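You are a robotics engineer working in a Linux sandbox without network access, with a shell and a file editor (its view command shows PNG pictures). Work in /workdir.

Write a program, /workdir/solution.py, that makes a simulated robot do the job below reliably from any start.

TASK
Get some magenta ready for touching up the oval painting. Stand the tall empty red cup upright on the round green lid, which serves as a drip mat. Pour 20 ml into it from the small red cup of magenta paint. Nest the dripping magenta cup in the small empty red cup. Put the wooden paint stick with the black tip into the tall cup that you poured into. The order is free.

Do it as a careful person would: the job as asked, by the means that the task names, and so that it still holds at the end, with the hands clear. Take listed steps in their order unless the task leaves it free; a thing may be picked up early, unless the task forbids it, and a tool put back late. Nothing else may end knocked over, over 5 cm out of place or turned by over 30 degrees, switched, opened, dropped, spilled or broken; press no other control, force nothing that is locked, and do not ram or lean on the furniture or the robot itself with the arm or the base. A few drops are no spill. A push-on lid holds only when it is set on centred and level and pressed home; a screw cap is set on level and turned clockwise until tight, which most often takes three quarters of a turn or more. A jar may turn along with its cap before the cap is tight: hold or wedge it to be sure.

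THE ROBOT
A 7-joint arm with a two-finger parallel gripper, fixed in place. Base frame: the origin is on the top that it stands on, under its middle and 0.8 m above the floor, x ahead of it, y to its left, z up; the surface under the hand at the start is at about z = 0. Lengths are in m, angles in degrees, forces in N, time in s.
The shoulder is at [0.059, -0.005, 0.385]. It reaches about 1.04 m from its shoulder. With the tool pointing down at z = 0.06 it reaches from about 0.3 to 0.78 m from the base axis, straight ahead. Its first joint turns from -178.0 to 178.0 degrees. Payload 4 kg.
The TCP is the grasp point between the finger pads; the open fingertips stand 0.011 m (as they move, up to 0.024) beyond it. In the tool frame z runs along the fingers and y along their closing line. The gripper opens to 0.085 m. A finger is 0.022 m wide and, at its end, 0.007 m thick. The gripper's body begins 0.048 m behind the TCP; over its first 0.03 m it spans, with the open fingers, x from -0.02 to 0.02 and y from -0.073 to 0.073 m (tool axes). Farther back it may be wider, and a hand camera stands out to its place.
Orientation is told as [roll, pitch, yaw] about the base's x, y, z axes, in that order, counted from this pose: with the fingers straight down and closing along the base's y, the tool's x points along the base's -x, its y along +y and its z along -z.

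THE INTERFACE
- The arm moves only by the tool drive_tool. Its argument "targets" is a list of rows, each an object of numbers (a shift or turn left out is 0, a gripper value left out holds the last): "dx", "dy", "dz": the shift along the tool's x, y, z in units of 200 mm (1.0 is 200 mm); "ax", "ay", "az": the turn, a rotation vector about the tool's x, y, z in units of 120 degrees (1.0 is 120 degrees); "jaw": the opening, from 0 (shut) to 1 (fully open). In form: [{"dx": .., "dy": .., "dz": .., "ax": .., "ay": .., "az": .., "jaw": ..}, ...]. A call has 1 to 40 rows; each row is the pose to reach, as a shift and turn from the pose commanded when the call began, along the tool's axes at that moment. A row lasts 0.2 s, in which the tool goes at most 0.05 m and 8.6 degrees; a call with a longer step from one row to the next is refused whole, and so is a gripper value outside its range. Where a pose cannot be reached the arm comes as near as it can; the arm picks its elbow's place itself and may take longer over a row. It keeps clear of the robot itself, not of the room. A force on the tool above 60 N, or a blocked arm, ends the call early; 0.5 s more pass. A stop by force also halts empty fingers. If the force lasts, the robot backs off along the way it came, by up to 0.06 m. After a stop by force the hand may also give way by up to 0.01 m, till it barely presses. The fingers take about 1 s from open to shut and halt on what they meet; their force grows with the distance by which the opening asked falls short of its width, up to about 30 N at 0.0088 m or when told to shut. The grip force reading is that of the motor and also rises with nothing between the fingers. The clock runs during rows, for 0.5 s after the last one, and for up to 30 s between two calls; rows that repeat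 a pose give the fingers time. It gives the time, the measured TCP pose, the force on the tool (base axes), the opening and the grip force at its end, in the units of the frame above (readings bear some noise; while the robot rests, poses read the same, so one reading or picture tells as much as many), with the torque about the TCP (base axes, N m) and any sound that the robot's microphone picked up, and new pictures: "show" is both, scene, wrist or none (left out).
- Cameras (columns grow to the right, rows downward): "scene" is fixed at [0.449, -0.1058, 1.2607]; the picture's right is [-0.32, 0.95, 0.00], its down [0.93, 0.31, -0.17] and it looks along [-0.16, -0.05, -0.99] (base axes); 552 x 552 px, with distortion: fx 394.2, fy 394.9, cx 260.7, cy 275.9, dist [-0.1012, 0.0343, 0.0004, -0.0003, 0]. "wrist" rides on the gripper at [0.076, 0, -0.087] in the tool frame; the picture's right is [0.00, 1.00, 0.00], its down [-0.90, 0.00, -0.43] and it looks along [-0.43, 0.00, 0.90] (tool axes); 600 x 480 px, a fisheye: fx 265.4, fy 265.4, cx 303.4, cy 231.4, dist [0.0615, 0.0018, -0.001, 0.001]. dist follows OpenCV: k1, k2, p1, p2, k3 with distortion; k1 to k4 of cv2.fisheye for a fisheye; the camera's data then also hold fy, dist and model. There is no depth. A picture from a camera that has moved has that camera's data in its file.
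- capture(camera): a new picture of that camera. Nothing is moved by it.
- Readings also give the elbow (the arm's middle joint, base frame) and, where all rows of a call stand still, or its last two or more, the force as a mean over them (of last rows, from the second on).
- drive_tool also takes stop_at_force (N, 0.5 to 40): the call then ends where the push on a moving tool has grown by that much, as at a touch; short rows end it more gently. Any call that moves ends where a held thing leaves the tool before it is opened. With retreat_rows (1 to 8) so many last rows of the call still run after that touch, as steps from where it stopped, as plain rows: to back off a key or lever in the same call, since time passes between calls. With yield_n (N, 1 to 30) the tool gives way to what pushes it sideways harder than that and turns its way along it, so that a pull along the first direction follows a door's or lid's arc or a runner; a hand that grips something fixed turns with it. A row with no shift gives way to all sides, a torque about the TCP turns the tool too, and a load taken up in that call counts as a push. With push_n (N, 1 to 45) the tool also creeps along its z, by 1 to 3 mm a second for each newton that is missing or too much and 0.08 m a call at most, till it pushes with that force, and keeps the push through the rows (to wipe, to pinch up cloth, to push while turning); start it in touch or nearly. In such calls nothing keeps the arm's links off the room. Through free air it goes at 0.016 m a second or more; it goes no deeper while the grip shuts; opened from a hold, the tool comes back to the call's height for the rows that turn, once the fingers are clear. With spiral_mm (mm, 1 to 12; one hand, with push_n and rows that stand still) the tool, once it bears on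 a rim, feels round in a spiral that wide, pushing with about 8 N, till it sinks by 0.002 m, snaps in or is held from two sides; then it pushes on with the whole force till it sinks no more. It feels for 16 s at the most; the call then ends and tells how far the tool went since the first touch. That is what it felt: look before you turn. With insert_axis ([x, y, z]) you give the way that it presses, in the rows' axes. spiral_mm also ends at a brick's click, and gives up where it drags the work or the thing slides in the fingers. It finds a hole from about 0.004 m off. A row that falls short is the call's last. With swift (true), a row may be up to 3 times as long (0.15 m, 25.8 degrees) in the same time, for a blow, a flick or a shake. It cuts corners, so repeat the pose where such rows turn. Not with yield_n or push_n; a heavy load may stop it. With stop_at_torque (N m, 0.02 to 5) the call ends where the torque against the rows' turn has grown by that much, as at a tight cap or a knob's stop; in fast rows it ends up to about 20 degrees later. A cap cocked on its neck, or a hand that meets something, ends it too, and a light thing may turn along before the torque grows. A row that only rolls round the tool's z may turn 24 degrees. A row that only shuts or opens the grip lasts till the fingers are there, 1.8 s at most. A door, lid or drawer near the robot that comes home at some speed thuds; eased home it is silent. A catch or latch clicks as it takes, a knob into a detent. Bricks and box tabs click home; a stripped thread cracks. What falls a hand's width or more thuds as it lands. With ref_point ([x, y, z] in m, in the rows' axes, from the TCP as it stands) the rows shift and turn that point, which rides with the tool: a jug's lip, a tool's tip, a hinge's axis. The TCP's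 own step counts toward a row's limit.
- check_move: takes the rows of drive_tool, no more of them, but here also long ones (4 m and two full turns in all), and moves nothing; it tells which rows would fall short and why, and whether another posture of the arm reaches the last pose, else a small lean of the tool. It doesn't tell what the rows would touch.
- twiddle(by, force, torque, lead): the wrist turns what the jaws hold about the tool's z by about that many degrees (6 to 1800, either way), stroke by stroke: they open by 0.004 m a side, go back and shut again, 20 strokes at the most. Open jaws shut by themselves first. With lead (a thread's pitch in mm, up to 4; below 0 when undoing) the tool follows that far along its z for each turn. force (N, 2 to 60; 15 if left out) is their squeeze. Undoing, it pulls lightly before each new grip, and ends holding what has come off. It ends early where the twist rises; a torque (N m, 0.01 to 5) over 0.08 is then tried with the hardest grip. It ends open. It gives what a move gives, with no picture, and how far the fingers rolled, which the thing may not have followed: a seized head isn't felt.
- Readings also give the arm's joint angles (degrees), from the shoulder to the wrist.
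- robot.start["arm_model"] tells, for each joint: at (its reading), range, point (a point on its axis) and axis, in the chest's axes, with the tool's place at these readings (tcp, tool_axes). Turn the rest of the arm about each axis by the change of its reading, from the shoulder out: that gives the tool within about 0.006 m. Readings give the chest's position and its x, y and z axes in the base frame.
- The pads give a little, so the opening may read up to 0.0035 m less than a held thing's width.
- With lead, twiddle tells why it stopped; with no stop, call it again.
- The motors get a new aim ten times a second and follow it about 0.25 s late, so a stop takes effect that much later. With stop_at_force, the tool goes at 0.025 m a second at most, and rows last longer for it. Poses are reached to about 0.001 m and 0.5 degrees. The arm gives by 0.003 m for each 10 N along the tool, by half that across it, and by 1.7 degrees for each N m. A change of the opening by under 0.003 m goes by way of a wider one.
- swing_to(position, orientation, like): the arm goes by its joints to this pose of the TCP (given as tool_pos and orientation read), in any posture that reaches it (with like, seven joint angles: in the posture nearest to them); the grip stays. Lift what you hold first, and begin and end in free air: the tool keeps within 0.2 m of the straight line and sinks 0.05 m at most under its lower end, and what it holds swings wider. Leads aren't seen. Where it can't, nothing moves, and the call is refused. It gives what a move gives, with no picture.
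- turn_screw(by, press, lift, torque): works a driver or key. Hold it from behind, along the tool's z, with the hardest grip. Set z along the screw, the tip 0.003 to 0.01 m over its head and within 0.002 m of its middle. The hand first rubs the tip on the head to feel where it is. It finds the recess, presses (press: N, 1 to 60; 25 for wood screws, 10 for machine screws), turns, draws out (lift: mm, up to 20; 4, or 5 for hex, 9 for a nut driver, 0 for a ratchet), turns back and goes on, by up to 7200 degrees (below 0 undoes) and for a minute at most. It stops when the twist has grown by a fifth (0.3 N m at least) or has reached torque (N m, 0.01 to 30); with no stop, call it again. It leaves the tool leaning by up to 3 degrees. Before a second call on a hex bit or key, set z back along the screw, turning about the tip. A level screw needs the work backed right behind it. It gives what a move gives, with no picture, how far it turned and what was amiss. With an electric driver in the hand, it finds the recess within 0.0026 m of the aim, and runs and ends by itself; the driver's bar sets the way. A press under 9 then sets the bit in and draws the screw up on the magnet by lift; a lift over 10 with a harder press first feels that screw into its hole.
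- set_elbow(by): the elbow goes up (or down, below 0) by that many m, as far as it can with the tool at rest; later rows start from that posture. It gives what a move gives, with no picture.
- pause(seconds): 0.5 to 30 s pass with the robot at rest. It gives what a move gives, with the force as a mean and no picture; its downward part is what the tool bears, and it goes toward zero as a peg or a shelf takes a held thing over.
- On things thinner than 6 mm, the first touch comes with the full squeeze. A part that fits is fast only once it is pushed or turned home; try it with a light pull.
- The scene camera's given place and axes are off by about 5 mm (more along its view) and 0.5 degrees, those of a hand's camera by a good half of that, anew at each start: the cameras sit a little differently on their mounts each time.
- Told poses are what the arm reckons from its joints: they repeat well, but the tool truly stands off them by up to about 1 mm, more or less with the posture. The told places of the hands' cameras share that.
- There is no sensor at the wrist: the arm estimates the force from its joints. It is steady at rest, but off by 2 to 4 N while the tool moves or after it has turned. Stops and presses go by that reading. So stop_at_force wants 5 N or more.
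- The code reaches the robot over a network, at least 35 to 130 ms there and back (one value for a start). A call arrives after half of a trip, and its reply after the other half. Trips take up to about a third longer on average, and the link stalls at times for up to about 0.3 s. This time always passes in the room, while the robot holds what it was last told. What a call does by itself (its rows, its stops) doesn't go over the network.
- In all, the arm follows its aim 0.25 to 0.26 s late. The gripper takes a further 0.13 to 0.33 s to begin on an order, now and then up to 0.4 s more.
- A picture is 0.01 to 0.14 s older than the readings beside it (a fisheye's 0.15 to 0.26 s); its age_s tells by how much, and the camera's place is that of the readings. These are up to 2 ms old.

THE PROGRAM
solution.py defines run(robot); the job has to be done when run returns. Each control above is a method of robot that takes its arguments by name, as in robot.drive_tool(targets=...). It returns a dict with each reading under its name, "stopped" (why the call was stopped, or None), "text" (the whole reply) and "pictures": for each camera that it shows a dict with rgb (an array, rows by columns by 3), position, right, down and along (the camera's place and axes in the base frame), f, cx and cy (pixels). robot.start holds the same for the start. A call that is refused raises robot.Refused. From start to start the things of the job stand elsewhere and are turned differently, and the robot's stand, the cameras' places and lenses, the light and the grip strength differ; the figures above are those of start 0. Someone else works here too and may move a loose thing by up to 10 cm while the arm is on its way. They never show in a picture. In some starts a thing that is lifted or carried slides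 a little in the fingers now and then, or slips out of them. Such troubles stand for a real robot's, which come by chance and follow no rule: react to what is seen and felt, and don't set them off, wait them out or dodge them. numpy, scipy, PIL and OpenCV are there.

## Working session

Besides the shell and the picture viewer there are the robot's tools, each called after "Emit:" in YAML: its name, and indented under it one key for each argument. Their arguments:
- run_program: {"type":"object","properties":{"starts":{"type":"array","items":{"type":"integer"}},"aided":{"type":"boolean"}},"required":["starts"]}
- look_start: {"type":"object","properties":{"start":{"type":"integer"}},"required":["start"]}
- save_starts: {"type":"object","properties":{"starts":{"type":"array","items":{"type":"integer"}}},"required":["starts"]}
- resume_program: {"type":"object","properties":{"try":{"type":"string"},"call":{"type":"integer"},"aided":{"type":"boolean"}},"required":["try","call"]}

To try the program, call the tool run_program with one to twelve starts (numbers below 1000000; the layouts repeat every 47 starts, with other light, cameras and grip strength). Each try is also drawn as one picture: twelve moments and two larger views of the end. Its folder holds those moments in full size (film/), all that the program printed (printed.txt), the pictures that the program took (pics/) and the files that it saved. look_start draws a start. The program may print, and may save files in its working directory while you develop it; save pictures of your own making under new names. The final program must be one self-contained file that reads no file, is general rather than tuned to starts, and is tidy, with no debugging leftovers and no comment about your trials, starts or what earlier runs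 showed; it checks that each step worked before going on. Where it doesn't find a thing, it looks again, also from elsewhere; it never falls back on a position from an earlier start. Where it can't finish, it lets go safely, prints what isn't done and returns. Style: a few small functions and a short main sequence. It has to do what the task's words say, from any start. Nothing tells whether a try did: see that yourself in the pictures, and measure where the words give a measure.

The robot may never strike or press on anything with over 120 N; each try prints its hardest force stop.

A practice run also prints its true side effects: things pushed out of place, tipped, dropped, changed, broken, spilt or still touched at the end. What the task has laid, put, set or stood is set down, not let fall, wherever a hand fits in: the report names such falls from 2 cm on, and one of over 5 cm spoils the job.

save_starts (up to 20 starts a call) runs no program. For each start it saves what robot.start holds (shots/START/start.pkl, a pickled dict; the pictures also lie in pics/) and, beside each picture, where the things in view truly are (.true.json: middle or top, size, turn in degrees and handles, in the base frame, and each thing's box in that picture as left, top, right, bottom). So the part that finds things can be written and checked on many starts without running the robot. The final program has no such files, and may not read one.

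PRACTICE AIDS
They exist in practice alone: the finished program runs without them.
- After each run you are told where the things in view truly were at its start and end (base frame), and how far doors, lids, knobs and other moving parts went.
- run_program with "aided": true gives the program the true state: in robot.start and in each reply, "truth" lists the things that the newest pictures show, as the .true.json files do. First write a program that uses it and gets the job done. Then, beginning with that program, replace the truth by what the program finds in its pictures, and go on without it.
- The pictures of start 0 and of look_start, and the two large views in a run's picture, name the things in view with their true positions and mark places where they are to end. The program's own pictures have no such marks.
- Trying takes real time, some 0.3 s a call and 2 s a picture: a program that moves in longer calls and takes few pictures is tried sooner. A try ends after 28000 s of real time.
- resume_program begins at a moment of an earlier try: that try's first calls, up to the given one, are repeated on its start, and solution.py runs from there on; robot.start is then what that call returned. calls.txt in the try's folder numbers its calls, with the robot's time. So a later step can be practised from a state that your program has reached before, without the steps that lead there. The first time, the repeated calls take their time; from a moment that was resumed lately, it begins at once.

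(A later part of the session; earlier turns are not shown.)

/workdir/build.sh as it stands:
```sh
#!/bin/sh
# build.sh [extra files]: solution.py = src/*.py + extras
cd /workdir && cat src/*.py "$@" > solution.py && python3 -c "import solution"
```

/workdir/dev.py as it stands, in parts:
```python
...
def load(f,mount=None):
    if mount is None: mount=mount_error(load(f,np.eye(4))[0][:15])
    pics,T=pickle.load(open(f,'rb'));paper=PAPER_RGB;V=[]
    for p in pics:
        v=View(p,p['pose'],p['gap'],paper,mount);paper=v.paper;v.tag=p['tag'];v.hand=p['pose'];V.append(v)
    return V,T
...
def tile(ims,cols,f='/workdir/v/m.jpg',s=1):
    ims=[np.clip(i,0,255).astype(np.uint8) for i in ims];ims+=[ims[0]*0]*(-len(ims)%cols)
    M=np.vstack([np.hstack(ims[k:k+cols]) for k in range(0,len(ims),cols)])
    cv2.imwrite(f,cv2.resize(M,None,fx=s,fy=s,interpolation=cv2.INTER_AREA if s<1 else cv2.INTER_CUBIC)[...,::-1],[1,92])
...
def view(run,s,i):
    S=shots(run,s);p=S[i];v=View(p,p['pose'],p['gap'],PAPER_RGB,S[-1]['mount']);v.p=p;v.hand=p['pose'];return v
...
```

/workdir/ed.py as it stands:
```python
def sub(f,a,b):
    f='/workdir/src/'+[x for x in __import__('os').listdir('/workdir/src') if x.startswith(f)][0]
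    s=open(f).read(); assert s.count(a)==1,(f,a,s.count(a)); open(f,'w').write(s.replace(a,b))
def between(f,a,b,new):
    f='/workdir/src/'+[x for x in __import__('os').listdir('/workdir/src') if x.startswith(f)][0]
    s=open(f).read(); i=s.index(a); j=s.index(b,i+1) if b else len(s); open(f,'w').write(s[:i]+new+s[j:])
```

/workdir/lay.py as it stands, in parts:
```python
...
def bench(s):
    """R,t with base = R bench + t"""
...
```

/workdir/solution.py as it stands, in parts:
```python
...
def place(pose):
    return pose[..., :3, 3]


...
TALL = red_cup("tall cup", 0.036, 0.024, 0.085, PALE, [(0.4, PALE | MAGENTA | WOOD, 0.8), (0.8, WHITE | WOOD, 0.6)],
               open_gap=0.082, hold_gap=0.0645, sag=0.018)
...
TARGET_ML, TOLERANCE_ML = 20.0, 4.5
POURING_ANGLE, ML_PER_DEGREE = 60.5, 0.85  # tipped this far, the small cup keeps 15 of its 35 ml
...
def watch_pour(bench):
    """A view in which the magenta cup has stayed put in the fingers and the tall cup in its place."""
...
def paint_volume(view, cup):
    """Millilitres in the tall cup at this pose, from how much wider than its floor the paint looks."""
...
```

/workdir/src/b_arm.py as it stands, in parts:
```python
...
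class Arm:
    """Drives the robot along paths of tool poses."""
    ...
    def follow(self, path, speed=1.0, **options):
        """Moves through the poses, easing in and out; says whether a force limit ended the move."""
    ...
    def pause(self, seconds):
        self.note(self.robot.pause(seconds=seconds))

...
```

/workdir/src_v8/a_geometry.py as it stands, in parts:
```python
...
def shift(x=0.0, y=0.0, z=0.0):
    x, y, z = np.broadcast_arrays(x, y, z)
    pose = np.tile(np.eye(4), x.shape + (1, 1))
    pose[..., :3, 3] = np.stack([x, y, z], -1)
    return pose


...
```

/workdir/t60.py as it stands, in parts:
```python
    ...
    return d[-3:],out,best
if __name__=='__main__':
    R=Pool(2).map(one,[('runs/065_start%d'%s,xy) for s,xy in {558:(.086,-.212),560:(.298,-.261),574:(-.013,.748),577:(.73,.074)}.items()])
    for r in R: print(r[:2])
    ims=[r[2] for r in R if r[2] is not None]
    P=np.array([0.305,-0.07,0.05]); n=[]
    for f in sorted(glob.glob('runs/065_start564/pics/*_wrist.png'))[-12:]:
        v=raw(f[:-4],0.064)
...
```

```bash
cd /workdir && cat > probe.py <<'EOF'


# probe
def run(robot):
    arm = Arm(robot)
    print(robot.start["text"][:420])
    r = robot.pause(seconds=1)
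    print(r["tool_pos"], r["wrist_force"])
    for _ in range(4):
        arm.follow([shift(z=0.002) @ arm.pose], 0.1); arm.pause(1)
        print(arm.reply["tool_pos"], arm.reply["wrist_force"])
EOF
./build.sh probe.py
```

```text
(no output)
```

Emit:
resume_program:
  try: "065_start558"
  call: 195
  aided: true

```text
start 558: the program ran to its end; ended at 395 s after 9 calls; force stops 0; side effects: none; picture: runs/066_start558/film.png
truly, at the start (base frame, m): mixing cup middle [0.864, -0.333, 0.043], turned 86.0 degrees; tub lid middle [0.084, -0.21, 0.005], turned -30.0 degrees; cup of magenta paint middle [0.648, -0.104, 0.024], turned -167.0 degrees; spare paint cup middle [0.299, -0.416, 0.024], turned -76.0 degrees; paint stick middle [0.55, -0.66, 0.001], turned 29.0 degrees; oval painting middle [0.347, -0.032, 0.063], turned -60.0 degrees; yoghurt pot middle [0.526, 0.168, 0.03], turned 161.0 degrees; yoghurt pot middle [0.558, 0.039, 0.03], turned 98.0 degrees; jar lid middle [0.672, 0.248, 0.092], turned -53.0 degrees; jar lid middle [0.583, 0.346, 0.092], turned -23.0 degrees
truly, at the end (base frame, m): mixing cup middle [0.086, -0.212, 0.053], turned 144.0 degrees; tub lid middle [0.084, -0.21, 0.005], turned -30.0 degrees; cup of magenta paint middle [0.297, -0.416, 0.053], turned 143.0 degrees; paint stick middle [0.517, -0.598, 0.001], turned 29.0 degrees; kitchen scale tare button middle [0.692, -0.545, 0.019], slid to -0.0 (shut 0.0, open 0.002); kitchen timer middle [0.792, -0.608, 0.017], turned -35.0 degrees; dial middle [0.792, -0.608, 0.048], turned to 0.0 degrees (shut 0.0, open 355.0); kitchen scale middle [0.714, -0.445, 0.009], turned -45.0 degrees; cup of black paint middle [0.552, -0.36, 0.043],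 turned -45.0 degrees; cup of purple paint middle [0.619, -0.272, 0.024], turned -114.0 degrees; small spray bottle trigger middle [0.884, -0.53, 0.18], turned to -0.0 degrees (shut 0.0, open 20.0); small spray bottle middle [0.905, -0.509, 0.112], turned 45.0 degrees
truly, parts that move: blower switch slides from 0 (shut) to 9 (open) mm: 0 at the start, 0 to 0 on the way, 0 at the end; spinner platter turns from 0 (shut) to 360 (open) degrees: 0 at the start, 0 to 0 on the way, 0 at the end; medium pump slides from 0 (shut) to 13 (open) mm: -0 at the start, -0 to -0 on the way, -0 at the end; small spray bottle trigger turns from 0 (shut) to 20 (open) degrees: -0 at the start, -0 to -0 on the way, -0 at the end; kitchen scale tare button slides from 0 (shut) to 2 (open) mm: -0 at the start, -0 to -0 on the way, -0 at the end; dial turns from 0 (shut) to 355 (open) degrees: 0 at the start, 0 to 0 on the way, 0 at the end
t: 382.1
tool_pos: [0.5411, -0.6407, 0.0247]
orientation: [0.0, 20.0, 119.9]
wrist_force: [0.2, 1.0, 4.7]
torque: [0.12, 0.1, 0.0]
finger_gap: 0.0316
gripper_force: 0.1
joint angles: [-51.1, 80.2, 3.8, 36.3, -0.9, 43.8, -8.5]
elbow: [0.3159, -0.326, 0.456]
joints allow a turn about the tool's z of: [180.0, -200.0]
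chest position: [0.0001, 0.0001, 0.3848]
chest axes: [[1.0, 0.0, 0.0001], [0.0, 1.0, -0.0001], [-0.0001,
[0.5411, -0.6407, 0.0247] [0.1, 1.1, 4.7]
[0.5411, -0.6407, 0.0247] [0.7, 0.4, 3.6]
[0.5403, -0.6406, 0.0257] [1.4, -2.0, -0.6]
[0.5403, -0.6406, 0.0267] [1.7, -1.0, -1.3]
[0.5399, -0.6408, 0.0288] [1.0, -1.6, -1.6]
```

```bash
cd /workdir && ./build.sh
```

```text
(no output)
```

```bash
cd /workdir && ./build.sh && cmp solution.py sol_065.py && echo "solution.py == run 065 version"; grep -n "poured\|TOLERANCE_ML\|shift(z=-0.005)" solution.py
```

```text
solution.py == run 065 version
688:TARGET_ML, TOLERANCE_ML = 20.0, 4.5
716:        self.poured, self.pouring_angle = 0.0, POURING_ANGLE
1046:        if not arm.follow([shift(z=-0.005) @ goal], 0.025, stop_at_force=5):
1272:    bench.poured = paint_volume(watch_pour(bench), bench.poses[TALL])
1273:    if bench.poured < TARGET_ML - TOLERANCE_ML:
1274:        bench.pouring_angle += min(TARGET_ML - bench.poured, 6) / ML_PER_DEGREE
1324:             (pour_paint, PAINT, bench.poured >= TARGET_ML - TOLERANCE_ML),
```

```bash
cd /workdir && cp -r src src_v9 && PYTHONPATH=. python3 - <<'EOF'
from ed import *
sub('g','''if not arm.follow([shift(z=-0.005) @ goal], 0.025''','''if not arm.follow([shift(z=-0.007) @ goal], 0.025''')
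sub('h','''    bench.poured = paint_volume(watch_pour(bench), bench.poses[TALL])
    if bench.poured < TARGET_ML - TOLERANCE_ML:
        bench.pouring_angle += min(TARGET_ML - bench.poured, 6) / ML_PER_DEGREE
''','''    view = watch_pour(bench)
    missing = TARGET_ML - paint_volume(view, bench.poses[TALL])
    offset = place(view.pose) - place(bench.poses[TALL])
    doubt = 15 * norm(offset[:2]) / offset[2]  # from the side, only a part of the paint's edge shows
    bench.paint_is_in = missing < TOLERANCE_ML + doubt
    if not bench.paint_is_in:
        bench.pouring_angle += min(missing, 6) / ML_PER_DEGREE
''')
sub('h','''bench.poured >= TARGET_ML - TOLERANCE_ML)''','''bench.paint_is_in)''')
sub('f','''        self.poured, self.pouring_angle = 0.0, POURING_ANGLE
        self.stick_is_in = False
''','''        self.pouring_angle = POURING_ANGLE
        self.paint_is_in = self.stick_is_in = False
''')
EOF
./build.sh && diff sol_065.py solution.py; grep -c "\.poured" solution.py; awk 'length>120' solution.py | wc -l; cp solution.py sol_067.py
```

```text
716,717c716,717
<         self.poured, self.pouring_angle = 0.0, POURING_ANGLE
<         self.stick_is_in = False
---
>         self.pouring_angle = POURING_ANGLE
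>         self.paint_is_in = self.stick_is_in = False
1046c1046
<         if not arm.follow([shift(z=-0.005) @ goal], 0.025, stop_at_force=5):
---
>         if not arm.follow([shift(z=-0.007) @ goal], 0.025, stop_at_force=5):
1272,1274c1272,1278
<     bench.poured = paint_volume(watch_pour(bench), bench.poses[TALL])
<     if bench.poured < TARGET_ML - TOLERANCE_ML:
<         bench.pouring_angle += min(TARGET_ML - bench.poured, 6) / ML_PER_DEGREE
---
>     view = watch_pour(bench)
>     missing = TARGET_ML - paint_volume(view, bench.poses[TALL])
>     offset = place(view.pose) - place(bench.poses[TALL])
>     doubt = 15 * norm(offset[:2]) / offset[2]  # from the side, only a part of the paint's edge shows
>     bench.paint_is_in = missing < TOLERANCE_ML + doubt
>     if not bench.paint_is_in:
>         bench.pouring_angle += min(missing, 6) / ML_PER_DEGREE
1324c1328
<              (pour_paint, PAINT, bench.poured >= TARGET_ML - TOLERANCE_ML),
---
>              (pour_paint, PAINT, bench.paint_is_in),
0
0
```

Emit:
run_program:
  starts: [623,624,625,626,627,628,629,630,631,632,633,634]

```text
start 623: the program ran to its end; ended at 358 s after 160 calls; force stops 0; side effects: none; picture: runs/067_start623/film.png
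truly, at the start (base frame, m): mixing cup middle [0.842, -0.159, 0.043], turned 165.0 degrees; tub lid middle [0.279, -0.206, 0.005], turned -105.0 degrees; cup of magenta paint middle [0.733, 0.082, 0.024], turned 41.0 degrees; spare paint cup middle [0.422, -0.227, 0.024], turned 116.0 degrees; paint stick middle [0.456, -0.484, 0.001], turned 177.0 degrees; oval painting middle [0.347, 0.039, 0.063], turned -60.0 degrees; yoghurt pot middle [0.526, 0.239, 0.03], turned 161.0 degrees; yoghurt pot middle [0.558, 0.11, 0.03], turned 98.0 degrees; jar lid middle [0.672, 0.318, 0.092], turned -53.0 degrees; jar lid middle [0.583, 0.417, 0.092], turned -23.0 degrees; jar lid middle [0.51, 0.459, 0.092], turned -41.0 degrees
truly, at the end (base frame, m): mixing cup middle [0.281, -0.209, 0.053], turned 157.0 degrees; tub lid middle [0.279, -0.206, 0.005], turned -105.0 degrees; cup of magenta paint middle [0.424, -0.227, 0.052], turned 38.0 degrees; spare paint cup middle [0.424, -0.227, 0.024], turned 116.0 degrees; paint stick middle [0.288, -0.192, 0.078], turned 155.0 degrees
truly, parts that move: blower switch slides from 0 (shut) to 9 (open) mm: 0 at the start, 0 to 0 on the way, 0 at the end; spinner platter turns from 0 (shut) to 360 (open) degrees: 0 at the start, 0 to 0 on the way, 0 at the end; kitchen scale tare button slides from 0 (shut) to 2 (open) mm: -0 at the start, -0 to -0 on the way, -0 at the end; medium pump slides from 0 (shut) to 13 (open) mm: -0 at the start, -0 to -0 on the way, -0 at the end; small spray bottle trigger turns from 0 (shut) to 20 (open) degrees: -0 at the start, -0 to -0 on the way, -0 at the end; dial turns from 0 (shut) to 355 (open) degrees: 0 at the start, 0 to 0 on the way, 0 at the end

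start 624: the program ran to its end; ended at 436 s after 209 calls; force stops 0; side effects: none; picture: runs/067_start624/film.png
truly, at the start (base frame, m): mixing cup middle [0.022, -0.495, 0.043], turned -150.0 degrees; tub lid middle [0.732, 0.076, 0.005], turned 68.0 degrees; cup of magenta paint middle [0.474, -0.273, 0.024], turned -19.0 degrees; spare paint cup middle [0.454, -0.374, 0.024], turned -82.0 degrees; paint stick middle [0.432, -0.096, 0.001], turned 88.0 degrees; cup of purple paint middle [0.32, -0.295, 0.024], turned 111.0 degrees; cup of yellow paint middle [0.325, -0.385, 0.024], turned 110.0 degrees; cup of black paint middle [0.305, -0.185, 0.043], turned 180.0 degrees; yoghurt pot middle [0.583, -0.473, 0.03], turned -37.0 degrees; oval painting middle [0.682, -0.273, 0.063], turned 165.0 degrees; sponge middle [0.31, -0.524, 0.016]
truly, at the end (base frame, m): mixing cup middle [0.729, 0.074, 0.053], turned -29.0 degrees; tub lid middle [0.732, 0.076, 0.005], turned 68.0 degrees; cup of magenta paint middle [0.456, -0.374, 0.053], turned -31.0 degrees; spare paint cup middle [0.456, -0.374, 0.024], turned -82.0 degrees; paint stick middle [0.744, 0.084, 0.078], turned 126.0 degrees; oval painting middle [0.682, -0.273, 0.063], turned 165.0 degrees; cup of black paint middle [0.305, -0.185, 0.043], turned 180.0 degrees
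truly, parts that move: medium pump slides from 0 (shut) to 13 (open) mm: -0 at the start, -0 to -0 on the way, -0 at the end; dial turns from 0 (shut) to 355 (open) degrees: 0 at the start, 0 to 0 on the way, 0 at the end; kitchen scale tare button slides from 0 (shut) to 2 (open) mm: -0 at the start, -0 to -0 on the way, -0 at the end; small spray bottle trigger turns from 0 (shut) to 20 (open) degrees: -0 at the start, -0 to -0 on the way, -0 at the end
stand_tall_cup: the tall cup is no longer where it was
stand_tall_cup: the tall cup is no longer where it was

start 625: the program ran to its end; ended at 337 s after 161 calls; force stops 0; side effects: none; picture: runs/067_start625/film.png
truly, at the start (base frame, m): mixing cup middle [0.852, -0.232, 0.043], turned 26.0 degrees; tub lid middle [0.108, -0.244, 0.005], turned 31.0 degrees; cup of magenta paint middle [0.496, -0.152, 0.024], turned 155.0 degrees; spare paint cup middle [0.475, -0.363, 0.024], turned 169.0 degrees; paint stick middle [0.409, -0.464, 0.001], turned 149.0 degrees; cup of black paint middle [0.552, -0.29, 0.043], turned -45.0 degrees; oval painting middle [0.347, 0.039, 0.063], turned -60.0 degrees; cup of purple paint middle [0.619, -0.201, 0.024], turned -114.0 degrees; cup of yellow paint middle [0.679, -0.134, 0.024], turned -115.0 degrees
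truly, at the end (base frame, m): mixing cup middle [0.109, -0.245, 0.053], turned -133.0 degrees; tub lid middle [0.108, -0.244, 0.005], turned 31.0 degrees; cup of magenta paint middle [0.475, -0.364, 0.053], turned -156.0 degrees; spare paint cup middle [0.475, -0.364, 0.024], turned 169.0 degrees; paint stick middle [0.124, -0.234, 0.078], turned 125.0 degrees
truly, parts that move: blower switch slides from 0 (shut) to 9 (open) mm: 0 at the start, 0 to 0 on the way, 0 at the end; spinner platter turns from 0 (shut) to 360 (open) degrees: 0 at the start, 0 to 0 on the way, 0 at the end; kitchen scale tare button slides from 0 (shut) to 2 (open) mm: -0 at the start, -0 to -0 on the way, -0 at the end; medium pump slides from 0 (shut) to 13 (open) mm: -0 at the start, -0 to -0 on the way, -0 at the end; small spray bottle trigger turns from 0 (shut) to 20 (open) degrees: -0 at the start, -0 to -0 on the way, -0 at the end; dial turns from 0 (shut) to 355 (open) degrees: 0 at the start, 0 to 0 on the way, 0 at the end

start 626: the program ran to its end; ended at 324 s after 160 calls; force stops 0; side effects: none; picture: runs/067_start626/film.png
truly, at the start (base frame, m): mixing cup middle [0.904, -0.219, 0.043], turned 74.0 degrees; tub lid middle [0.325, -0.194, 0.005], turned 101.0 degrees; cup of magenta paint middle [0.68, 0.059, 0.024], turned 119.0 degrees; spare paint cup middle [0.504, -0.167, 0.024], turned 47.0 degrees; paint stick middle [0.352, -0.403, 0.001], turned 179.0 degrees; jar lid middle [0.583, 0.417, 0.092], turned -23.0 degrees; jar lid middle [0.672, 0.318, 0.092], turned -53.0 degrees; jar lid middle [0.51, 0.459, 0.092], turned -41.0 degrees; yoghurt pot middle [0.526, 0.239, 0.03], turned 161.0 degrees; yoghurt pot middle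 [0.558, 0.11, 0.03], turned 98.0 degrees; jar of black paint middle [0.583, 0.417, 0.048], turned -23.0 degrees; varnish jar middle [0.672, 0.318, 0.048], turned -53.0 degrees; jar of purple paint middle [0.51, 0.459, 0.048], turned -41.0 degrees; oval painting middle [0.347, 0.039, 0.063], turned -60.0 degrees; jar lid middle [0.423, 0.581, 0.092], turned -56.0 degrees
truly, at the end (base frame, m): mixing cup middle [0.325, -0.196, 0.053], turned 104.0 degrees; tub lid middle [0.325, -0.194, 0.005], turned 101.0 degrees; cup of magenta paint middle [0.504, -0.168, 0.051], turned 128.0 degrees; spare paint cup middle [0.504, -0.168, 0.024], turned 47.0 degrees; paint stick middle [0.334, -0.18, 0.078], turned 155.0 degrees
truly, parts that move: blower switch slides from 0 (shut) to 9 (open) mm: 0 at the start, 0 to 0 on the way, 0 at the end; spinner platter turns from 0 (shut) to 360 (open) degrees: 0 at the start, 0 to 0 on the way, 0 at the end; kitchen scale tare button slides from 0 (shut) to 2 (open) mm: -0 at the start, -0 to -0 on the way, -0 at the end; medium pump slides from 0 (shut) to 13 (open) mm: -0 at the start, -0 to -0 on the way, -0 at the end; small spray bottle trigger turns from 0 (shut) to 20 (open) degrees: -0 at the start, -0 to -0 on the way, -0 at the end; dial turns from 0 (shut) to 355 (open) degrees: 0 at the start, 0 to 0 on the way, 0 at the end

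start 627: the program ran to its end; ended at 382 s after 163 calls; force stops 0; side effects: none; picture: runs/067_start627/film.png
truly, at the start (base frame, m): mixing cup middle [0.94, -0.176, 0.043], turned 38.0 degrees; tub lid middle [0.193, -0.278, 0.005], turned -119.0 degrees; cup of magenta paint middle [0.779, -0.187, 0.024], turned -60.0 degrees; spare paint cup middle [0.393, -0.17, 0.024], turned 98.0 degrees; paint stick middle [0.373, -0.286, 0.001], turned 134.0 degrees; oval painting middle [0.347, 0.039, 0.063], turned -60.0 degrees; cup of black paint middle [0.552, -0.29, 0.043], turned -45.0 degrees; cup of purple paint middle [0.619, -0.201, 0.024], turned -114.0 degrees; yoghurt pot middle [0.558, 0.11, 0.03], turned 98.0 degrees; cup of yellow paint middle [0.679, -0.134, 0.024], turned -115.0 degrees
truly, at the end (base frame, m): mixing cup middle [0.195, -0.281, 0.053], turned -92.0 degrees; tub lid middle [0.193, -0.278, 0.005], turned -119.0 degrees; cup of magenta paint middle [0.392, -0.172, 0.05], turned 21.0 degrees; spare paint cup middle [0.392, -0.172, 0.024], turned 97.0 degrees; paint stick middle [0.18, -0.292, 0.078], turned -57.0 degrees
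truly, parts that move: blower switch slides from 0 (shut) to 9 (open) mm: 0 at the start, 0 to 0 on the way, 0 at the end; spinner platter turns from 0 (shut) to 360 (open) degrees: 0 at the start, 0 to 0 on the way, 0 at the end; kitchen scale tare button slides from 0 (shut) to 2 (open) mm: -0 at the start, -0 to -0 on the way, -0 at the end; medium pump slides from 0 (shut) to 13 (open) mm: -0 at the start, -0 to -0 on the way, -0 at the end; small spray bottle trigger turns from 0 (shut) to 20 (open) degrees: -0 at the start, -0 to -0 on the way, -0 at the end; dial turns from 0 (shut) to 355 (open) degrees: 0 at the start, 0 to 0 on the way, 0 at the end

start 628: the program ran to its end; ended at 328 s after 159 calls; force stops 0; side effects: none; picture: runs/067_start628/film.png
truly, at the start (base frame, m): mixing cup middle [0.891, -0.199, 0.043], turned 92.0 degrees; tub lid middle [0.318, -0.387, 0.005], turned 29.0 degrees; cup of magenta paint middle [0.395, -0.174, 0.024], turned 124.0 degrees; spare paint cup middle [0.28, -0.144, 0.024], turned -144.0 degrees; paint stick middle [0.458, -0.503, 0.001], turned -77.0 degrees; yoghurt pot middle [0.558, 0.11, 0.03], turned 98.0 degrees; oval painting middle [0.347, 0.039, 0.063], turned -60.0 degrees; cup of yellow paint middle [0.679, -0.134, 0.024], turned -115.0 degrees; cup of purple paint middle [0.619, -0.201, 0.024], turned -114.0 degrees; yoghurt pot middle [0.526, 0.239, 0.03], turned 161.0 degrees; sponge middle [0.787, -0.046, 0.016]; cup of black paint middle [0.552, -0.29, 0.043], turned -45.0 degrees; jar lid middle [0.672, 0.318, 0.092], turned -53.0 degrees
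truly, at the end (base frame, m): mixing cup middle [0.317, -0.386, 0.053], turned -8.0 degrees; tub lid middle [0.318, -0.387, 0.005], turned 29.0 degrees; cup of magenta paint middle [0.28, -0.144, 0.051], turned -117.0 degrees; spare paint cup middle [0.28, -0.144, 0.024], turned -145.0 degrees; paint stick middle [0.303, -0.398, 0.078], turned -52.0 degrees
truly, parts that move: blower switch slides from 0 (shut) to 9 (open) mm: 0 at the start, 0 to 0 on the way, 0 at the end; spinner platter turns from 0 (shut) to 360 (open) degrees: 0 at the start, 0 to 0 on the way, 0 at the end; kitchen scale tare button slides from 0 (shut) to 2 (open) mm: -0 at the start, -0 to -0 on the way, -0 at the end; medium pump slides from 0 (shut) to 13 (open) mm: -0 at the start, -0 to -0 on the way, -0 at the end; small spray bottle trigger turns from 0 (shut) to 20 (open) degrees: -0 at the start, -0 to -0 on the way, -0 at the end; dial turns from 0 (shut) to 355 (open) degrees: 0 at the start, 0 to 0 on the way, 0 at the end

start 629: the program ran to its end; ended at 371 s after 161 calls; force stops 0; side effects: none; picture: runs/067_start629/film.png
truly, at the start (base frame, m): mixing cup middle [0.931, -0.173, 0.043], turned -7.0 degrees; tub lid middle [0.196, -0.306, 0.005], turned -161.0 degrees; cup of magenta paint middle [0.498, -0.17, 0.024], turned 36.0 degrees; spare paint cup middle [0.648, -0.015, 0.024], turned 120.0 degrees; paint stick middle [0.349, -0.356, 0.001], turned 79.0 degrees; yoghurt pot middle [0.526, 0.239, 0.03], turned 161.0 degrees; jar lid middle [0.672, 0.318, 0.092], turned -53.0 degrees; jar lid middle [0.583, 0.417, 0.092], turned -23.0 degrees; yoghurt pot middle [0.558, 0.11, 0.03], turned 98.0 degrees; jar lid middle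 [0.51, 0.459, 0.092], turned -41.0 degrees; varnish jar middle [0.672, 0.318, 0.048], turned -53.0 degrees; oval painting middle [0.347, 0.039, 0.063], turned -60.0 degrees; jar of black paint middle [0.583, 0.417, 0.048], turned -23.0 degrees; jar of purple paint middle [0.51, 0.459, 0.048], turned -41.0 degrees; stir stick middle [0.74, 0.21, 0.001], turned -44.0 degrees; stir stick middle [0.769, 0.188, 0.001], turned -50.0 degrees
truly, at the end (base frame, m): mixing cup middle [0.2, -0.307, 0.053], turned -127.0 degrees; tub lid middle [0.196, -0.306, 0.005], turned -161.0 degrees; cup of magenta paint middle [0.647, -0.016, 0.053], turned 109.0 degrees; spare paint cup middle [0.647, -0.016, 0.024], turned 118.0 degrees; paint stick middle [0.194, -0.325, 0.078], turned -20.0 degrees
truly, parts that move: blower switch slides from 0 (shut) to 9 (open) mm: 0 at the start, 0 to 0 on the way, 0 at the end; spinner platter turns from 0 (shut) to 360 (open) degrees: 0 at the start, 0 to 0 on the way, 0 at the end; medium pump slides from 0 (shut) to 13 (open) mm: -0 at the start, -0 to -0 on the way, -0 at the end; small spray bottle trigger turns from 0 (shut) to 20 (open) degrees: -0 at the start, -0 to -0 on the way, -0 at the end; kitchen scale tare button slides from 0 (shut) to 2 (open) mm: -0 at the start, -0 to -0 on the way, -0 at the end; dial turns from 0 (shut) to 355 (open) degrees: 0 at the start, 0 to 0 on the way, 0 at the end

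start 630: the program ran to its end; ended at 346 s after 161 calls; force stops 0; side effects: none; picture: runs/067_start630/film.png
truly, at the start (base frame, m): mixing cup middle [0.921, -0.349, 0.043], turned 137.0 degrees; tub lid middle [0.246, -0.324, 0.005], turned -69.0 degrees; cup of magenta paint middle [0.673, -0.052, 0.024], turned -37.0 degrees; spare paint cup middle [0.576, -0.116, 0.024], turned 115.0 degrees; paint stick middle [0.495, -0.485, 0.001], turned 40.0 degrees; cup of black paint middle [0.587, -0.325, 0.043], turned -45.0 degrees; oval painting middle [0.382, 0.003, 0.063], turned -60.0 degrees; cup of purple paint middle [0.654, -0.237, 0.024], turned -114.0 degrees; cup of yellow paint middle [0.714, -0.169, 0.024], turned -115.0 degrees; yoghurt pot middle [0.594, 0.075, 0.03], turned 98.0 degrees
truly, at the end (base frame, m): mixing cup middle [0.251, -0.324, 0.053], turned 46.0 degrees; tub lid middle [0.246, -0.324, 0.005], turned -69.0 degrees; cup of magenta paint middle [0.576, -0.118, 0.052], turned -16.0 degrees; spare paint cup middle [0.576, -0.118, 0.024], turned 117.0 degrees; paint stick middle [0.242, -0.341, 0.078], turned -26.0 degrees
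truly, parts that move: blower switch slides from 0 (shut) to 9 (open) mm: 0 at the start, 0 to 0 on the way, 0 at the end; spinner platter turns from 0 (shut) to 360 (open) degrees: 0 at the start, 0 to 0 on the way, 0 at the end; spinner knob turns from 0 (shut) to 90 (open) degrees: 0 at the start, 0 to 0 on the way, 0 at the end; medium pump slides from 0 (shut) to 13 (open) mm: -0 at the start, -0 to -0 on the way, -0 at the end; small spray bottle trigger turns from 0 (shut) to 20 (open) degrees: -0 at the start, -0 to -0 on the way, -0 at the end; kitchen scale tare button slides from 0 (shut) to 2 (open) mm: -0 at the start, -0 to -0 on the way, -0 at the end; dial turns from 0 (shut) to 355 (open) degrees: 0 at the start, 0 to 0 on the way, 0 at the end

start 631: the program ran to its end; ended at 431 s after 238 calls; force stops 0; side effects: none; picture: runs/067_start631/film.png
truly, at the start (base frame, m): mixing cup middle [0.904, -0.263, 0.043], turned -27.0 degrees; tub lid middle [0.35, -0.344, 0.005], turned 99.0 degrees; cup of magenta paint middle [0.453, -0.261, 0.024], turned -19.0 degrees; spare paint cup middle [0.653, -0.121, 0.024], turned -142.0 degrees; paint stick middle [0.509, -0.515, 0.001], turned 40.0 degrees; cup of black paint middle [0.587, -0.325, 0.043], turned -45.0 degrees; cup of purple paint middle [0.654, -0.237, 0.024], turned -114.0 degrees
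truly, at the end (base frame, m): mixing cup middle [0.355, -0.344, 0.053], turned -119.0 degrees; tub lid middle [0.35, -0.344, 0.005], turned 99.0 degrees; cup of magenta paint middle [0.652, -0.121, 0.051], turned 12.0 degrees; spare paint cup middle [0.652, -0.121, 0.024], turned -141.0 degrees; paint stick middle [0.373, -0.346, 0.078], turned 84.0 degrees; yoghurt pot middle [0.343, -0.049, 0.03], turned -145.0 degrees; oval painting middle [0.382, 0.003, 0.063], turned -60.0 degrees
truly, parts that move: blower switch slides from 0 (shut) to 9 (open) mm: 0 at the start, 0 to 0 on the way, 0 at the end; spinner platter turns from 0 (shut) to 360 (open) degrees: 0 at the start, 0 to 0 on the way, 0 at the end; spinner knob turns from 0 (shut) to 90 (open) degrees: 0 at the start, 0 to 0 on the way, 0 at the end; medium pump slides from 0 (shut) to 13 (open) mm: -0 at the start, -0 to -0 on the way, -0 at the end; small spray bottle trigger turns from 0 (shut) to 20 (open) degrees: -0 at the start, -0 to -0 on the way, -0 at the end; kitchen scale tare button slides from 0 (shut) to 2 (open) mm: -0 at the start, -0 to -0 on the way, -0 at the end; dial turns from 0 (shut) to 355 (open) degrees: 0 at the start, 0 to 0 on the way, 0 at the end
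add_stick: the fingers do not hold the paint stick

start 632: the program ran to its end; ended at 340 s after 163 calls; force stops 0; side effects: none; picture: runs/067_start632/film.png
truly, at the start (base frame, m): mixing cup middle [0.818, -0.219, 0.043], turned 52.0 degrees; tub lid middle [0.193, -0.199, 0.005], turned -145.0 degrees; cup of magenta paint middle [0.473, -0.135, 0.024], turned 30.0 degrees; spare paint cup middle [0.323, -0.177, 0.024], turned 4.0 degrees; paint stick middle [0.471, -0.554, 0.001], turned 73.0 degrees; cup of black paint middle [0.516, -0.254, 0.043], turned -45.0 degrees; cup of purple paint middle [0.583, -0.166, 0.024], turned -114.0 degrees; cup of yellow paint middle [0.644, -0.099, 0.024], turned -115.0 degrees
truly, at the end (base frame, m): mixing cup middle [0.195, -0.2, 0.053], turned -79.0 degrees; tub lid middle [0.193, -0.199, 0.005], turned -145.0 degrees; cup of magenta paint middle [0.324, -0.18, 0.052], turned 71.0 degrees; spare paint cup middle [0.324, -0.18, 0.024], turned 3.0 degrees; paint stick middle [0.211, -0.192, 0.078], turned 117.0 degrees
truly, parts that move: blower switch slides from 0 (shut) to 9 (open) mm: 0 at the start, 0 to 0 on the way, 0 at the end; kitchen scale tare button slides from 0 (shut) to 2 (open) mm: -0 at the start, -0 to -0 on the way, -0 at the end; medium pump slides from 0 (shut) to 13 (open) mm: -0 at the start, -0 to -0 on the way, -0 at the end; small spray bottle trigger turns from 0 (shut) to 20 (open) degrees: -0 at the start, -0 to -0 on the way, -0 at the end; dial turns from 0 (shut) to 355 (open) degrees: 0 at the start, 0 to 0 on the way, 0 at the end

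start 633: the program ran to its end; ended at 348 s after 158 calls; force stops 0; side effects: none; picture: runs/067_start633/film.png
truly, at the start (base frame, m): mixing cup middle [0.906, -0.292, 0.043], turned 128.0 degrees; tub lid middle [0.28, -0.421, 0.005], turned -48.0 degrees; cup of magenta paint middle [0.618, 0.006, 0.024], turned -54.0 degrees; spare paint cup middle [0.448, -0.414, 0.024], turned 141.0 degrees; paint stick middle [0.484, -0.252, 0.001], turned 133.0 degrees
truly, at the end (base frame, m): mixing cup middle [0.28, -0.419, 0.053], turned 49.0 degrees; tub lid middle [0.28, -0.421, 0.005], turned -48.0 degrees; cup of magenta paint middle [0.448, -0.415, 0.052], turned -53.0 degrees; spare paint cup middle [0.448, -0.415, 0.024], turned 140.0 degrees; paint stick middle [0.264, -0.428, 0.078], turned -60.0 degrees
truly, parts that move: blower switch slides from 0 (shut) to 9 (open) mm: 0 at the start, 0 to 0 on the way, 0 at the end; spinner platter turns from 0 (shut) to 360 (open) degrees: 0 at the start, 0 to 0 on the way, 0 at the end; kitchen scale tare button slides from 0 (shut) to 2 (open) mm: -0 at the start, -0 to -0 on the way, -0 at the end; medium pump slides from 0 (shut) to 13 (open) mm: -0 at the start, -0 to -0 on the way, -0 at the end; small spray bottle trigger turns from 0 (shut) to 20 (open) degrees: -0 at the start, -0 to -0 on the way, -0 at the end; dial turns from 0 (shut) to 355 (open) degrees: 0 at the start, 0 to 0 on the way, 0 at the end

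start 634: the program ran to its end; ended at 583 s after 288 calls; force stops 0; side effects: none; picture: runs/067_start634/film.png
truly, at the start (base frame, m): mixing cup middle [0.909, -0.177, 0.043], turned -171.0 degrees; tub lid middle [0.176, -0.269, 0.005], turned 42.0 degrees; cup of magenta paint middle [0.71, 0.004, 0.024], turned 48.0 degrees; spare paint cup middle [0.311, -0.385, 0.024], turned -142.0 degrees; paint stick middle [0.309, -0.523, 0.001], turned 11.0 degrees
truly, at the end (base frame, m): mixing cup middle [0.178, -0.277, 0.053], turned 37.0 degrees; tub lid middle [0.176, -0.277, 0.005], turned 39.0 degrees; cup of magenta paint middle [0.31, -0.384, 0.051], turned -70.0 degrees; spare paint cup middle [0.31, -0.383, 0.024], turned -144.0 degrees; paint stick middle [0.16, -0.277, 0.078], turned -91.0 degrees
truly, parts that move: blower switch slides from 0 (shut) to 9 (open) mm: 0 at the start, 0 to 0 on the way, 0 at the end; spinner platter turns from 0 (shut) to 360 (open) degrees: 0 at the start, 0 to 0 on the way, 0 at the end; spinner knob turns from 0 (shut) to 90 (open) degrees: 0 at the start, 0 to 0 on the way, 0 at the end; medium pump slides from 0 (shut) to 13 (open) mm: -0 at the start, -0 to -0 on the way, -0 at the end; small spray bottle trigger turns from 0 (shut) to 20 (open) degrees: -0 at the start, -0 to -0 on the way, -0 at the end; kitchen scale tare button slides from 0 (shut) to 2 (open) mm: -0 at the start, -0 to -0 on the way, -0 at the end; dial turns from 0 (shut) to 355 (open) degrees: 0 at the start, 0 to 0 on the way, 0 at the end
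add_stick: stopped in row 6: the held thing left the tool; the commanded pose is now the measured one
add_stick: the fingers do not hold the paint stick
add_stick: the fingers do not hold the paint stick
add_stick: the fingers do not hold the paint stick
```

```bash
cd /workdir && python3 - <<'EOF'
s=open('t60.py').read()
s=s[:s.index("if __name__")]+'''if __name__=='__main__':
    T={623:(.281,-.209),624:(.729,.074),625:(.109,-.245),626:(.325,-.196),627:(.195,-.281),628:(.317,-.386),629:(.2,-.307),630:(.251,-.324),631:(.355,-.344),632:(.195,-.2),633:(.28,-.419),634:(.178,-.27)}
    R=Pool(2).map(one,[('runs/067_start%d'%s,xy) for s,xy in T.items()])
    for r in R: print(r[:2])
    tile([r[2] for r in R if r[2] is not None],6)
'''
open('t62.py','w').write(s)
EOF
python3 t62.py; cmp solution.py sol_067.py && echo same
```

```text
('623', ['136:17.1(11mm off)', '140:19.6(118mm off)', '177:17.1(103mm off)'])
('624', ['192:19.1(17mm off)', '232:19.1(87mm off)'])
('625', ['136:17.4(5mm off)', '178:20.3(117mm off)'])
('626', ['136:18.2(16mm off)', '150:16.8(109mm off)', '176:19.2(115mm off)'])
('627', ['138:22.1(1mm off)', '156:19.3(66mm off)', '181:32.1(118mm off)'])
('628', ['126:14.0(107mm off)', '135:20.8(28mm off)', '152:32.1(122mm off)', '175:22.0(100mm off)'])
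('629', ['135:23.3(11mm off)', '153:20.5(69mm off)', '177:21.9(86mm off)'])
('630', ['135:21.1(17mm off)', '177:19.3(60mm off)'])
('631', ['110:13.8(98mm off)', '140:20.5(9mm off)', '180:18.9(59mm off)', '235:18.6(76mm off)', '241:18.4(93mm off)', '260:20.1(86mm off)'])
('632', ['137:21.7(85mm off)', '141:23.9(116mm off)', '179:20.6(105mm off)'])
('633', ['136:20.1(16mm off)', '153:28.3(129mm off)', '178:24.7(103mm off)'])
('634', ['138:18.0(11mm off)', '178:17.2(56mm off)', '194:17.5(37mm off)', '206:20.9(61mm off)', '209:23.6(62mm off)', '231:17.2(25mm off)', '238:21.5(60mm off)', '240:25.5(60mm off)', '262:16.9(24mm off)', '293:17.5(23mm off)', '300:22.2(62mm off)', '302:28.3(61mm off)', '308:11.4(62mm off)', '310:21.5(61mm off)', '315:26.1(103mm off)'])
same
```

View /workdir/v/m.jpg

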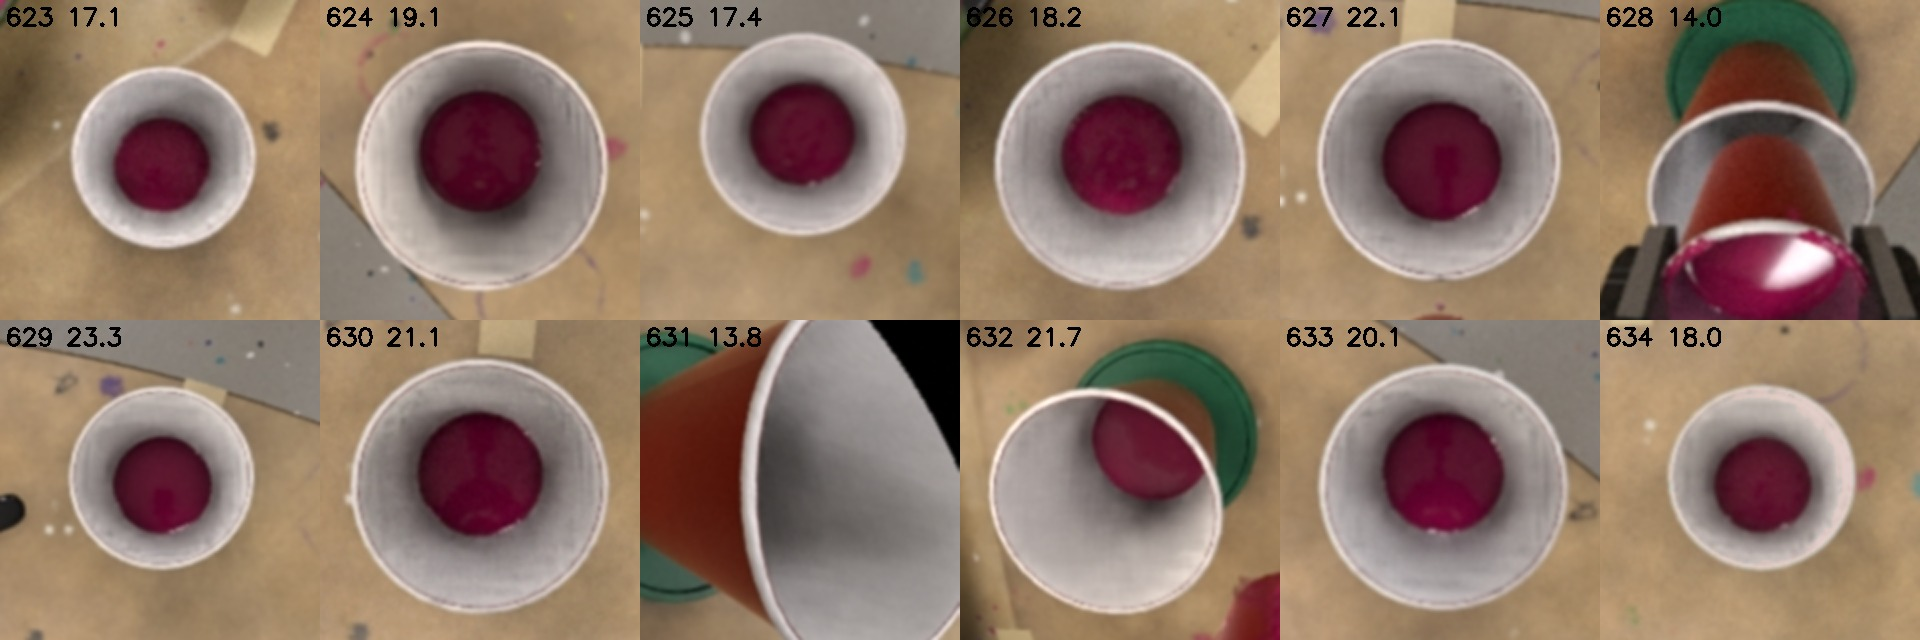

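View /workdir/runs/067_start634/film.png

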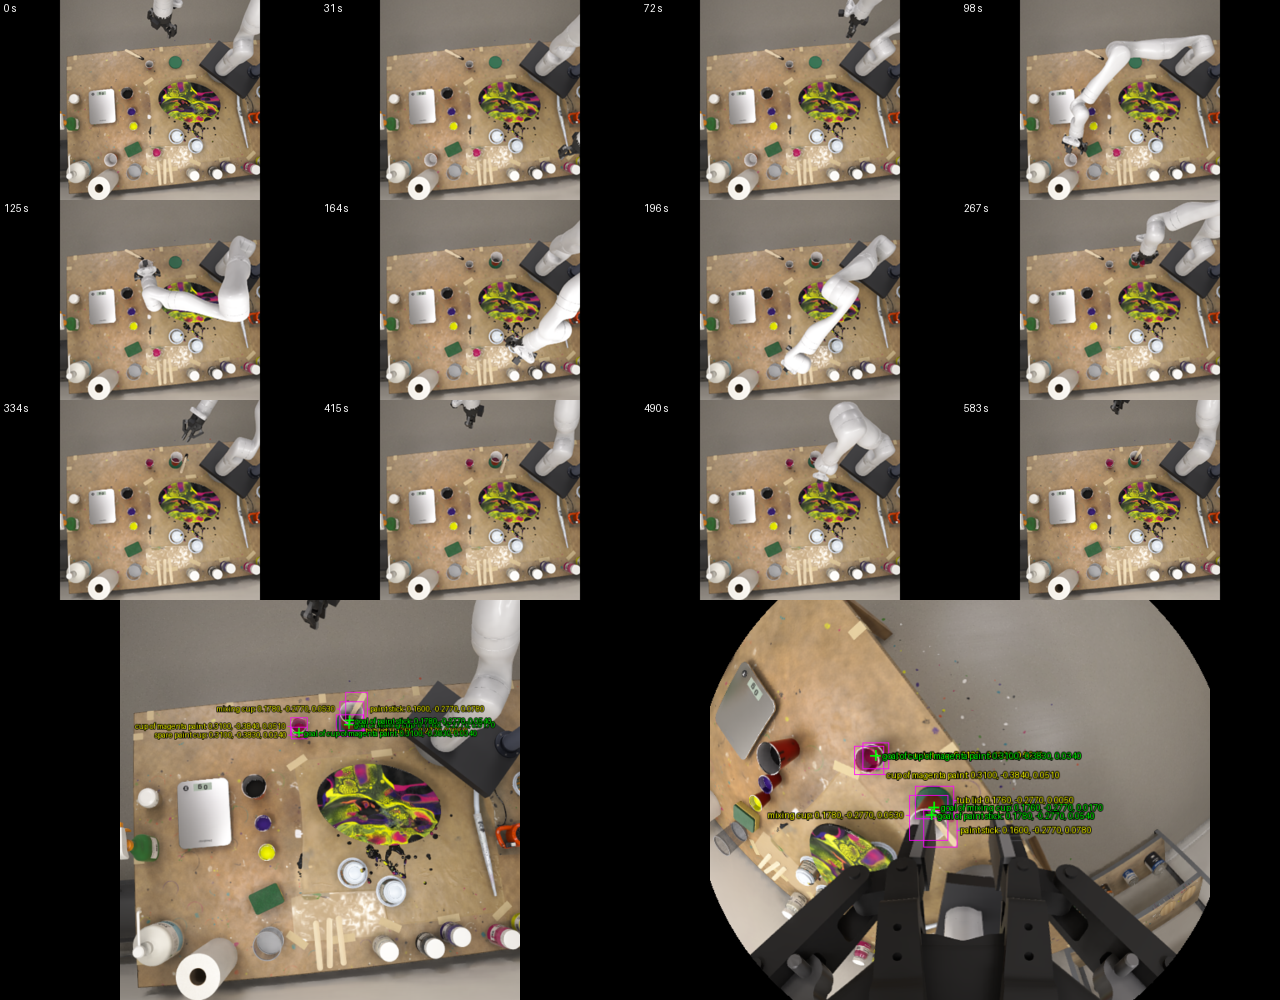

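```bash
cd /workdir && cat > t63.py <<'EOF'
from t51 import *
fs=[f for f in sorted(glob.glob('runs/067_start634/pics/*_wrist.png')) if int(f[-13:-10])>=170]
ims=[]
for f in fs:
    j=json.load(open(f[:-4]+'.json'))
    if j['position'][2]<0.24:
        a=cv2.imread(f)[90:410,140:460,::-1].copy(); cv2.putText(a,f[-13:-10]+' z%.2f'%j['position'][2],(5,22),0,.7,(0,0,255),2); ims.append(a)
print(len(ims)); tile(ims[:18],6)
EOF
python3 t63.py
```

```text
12
```

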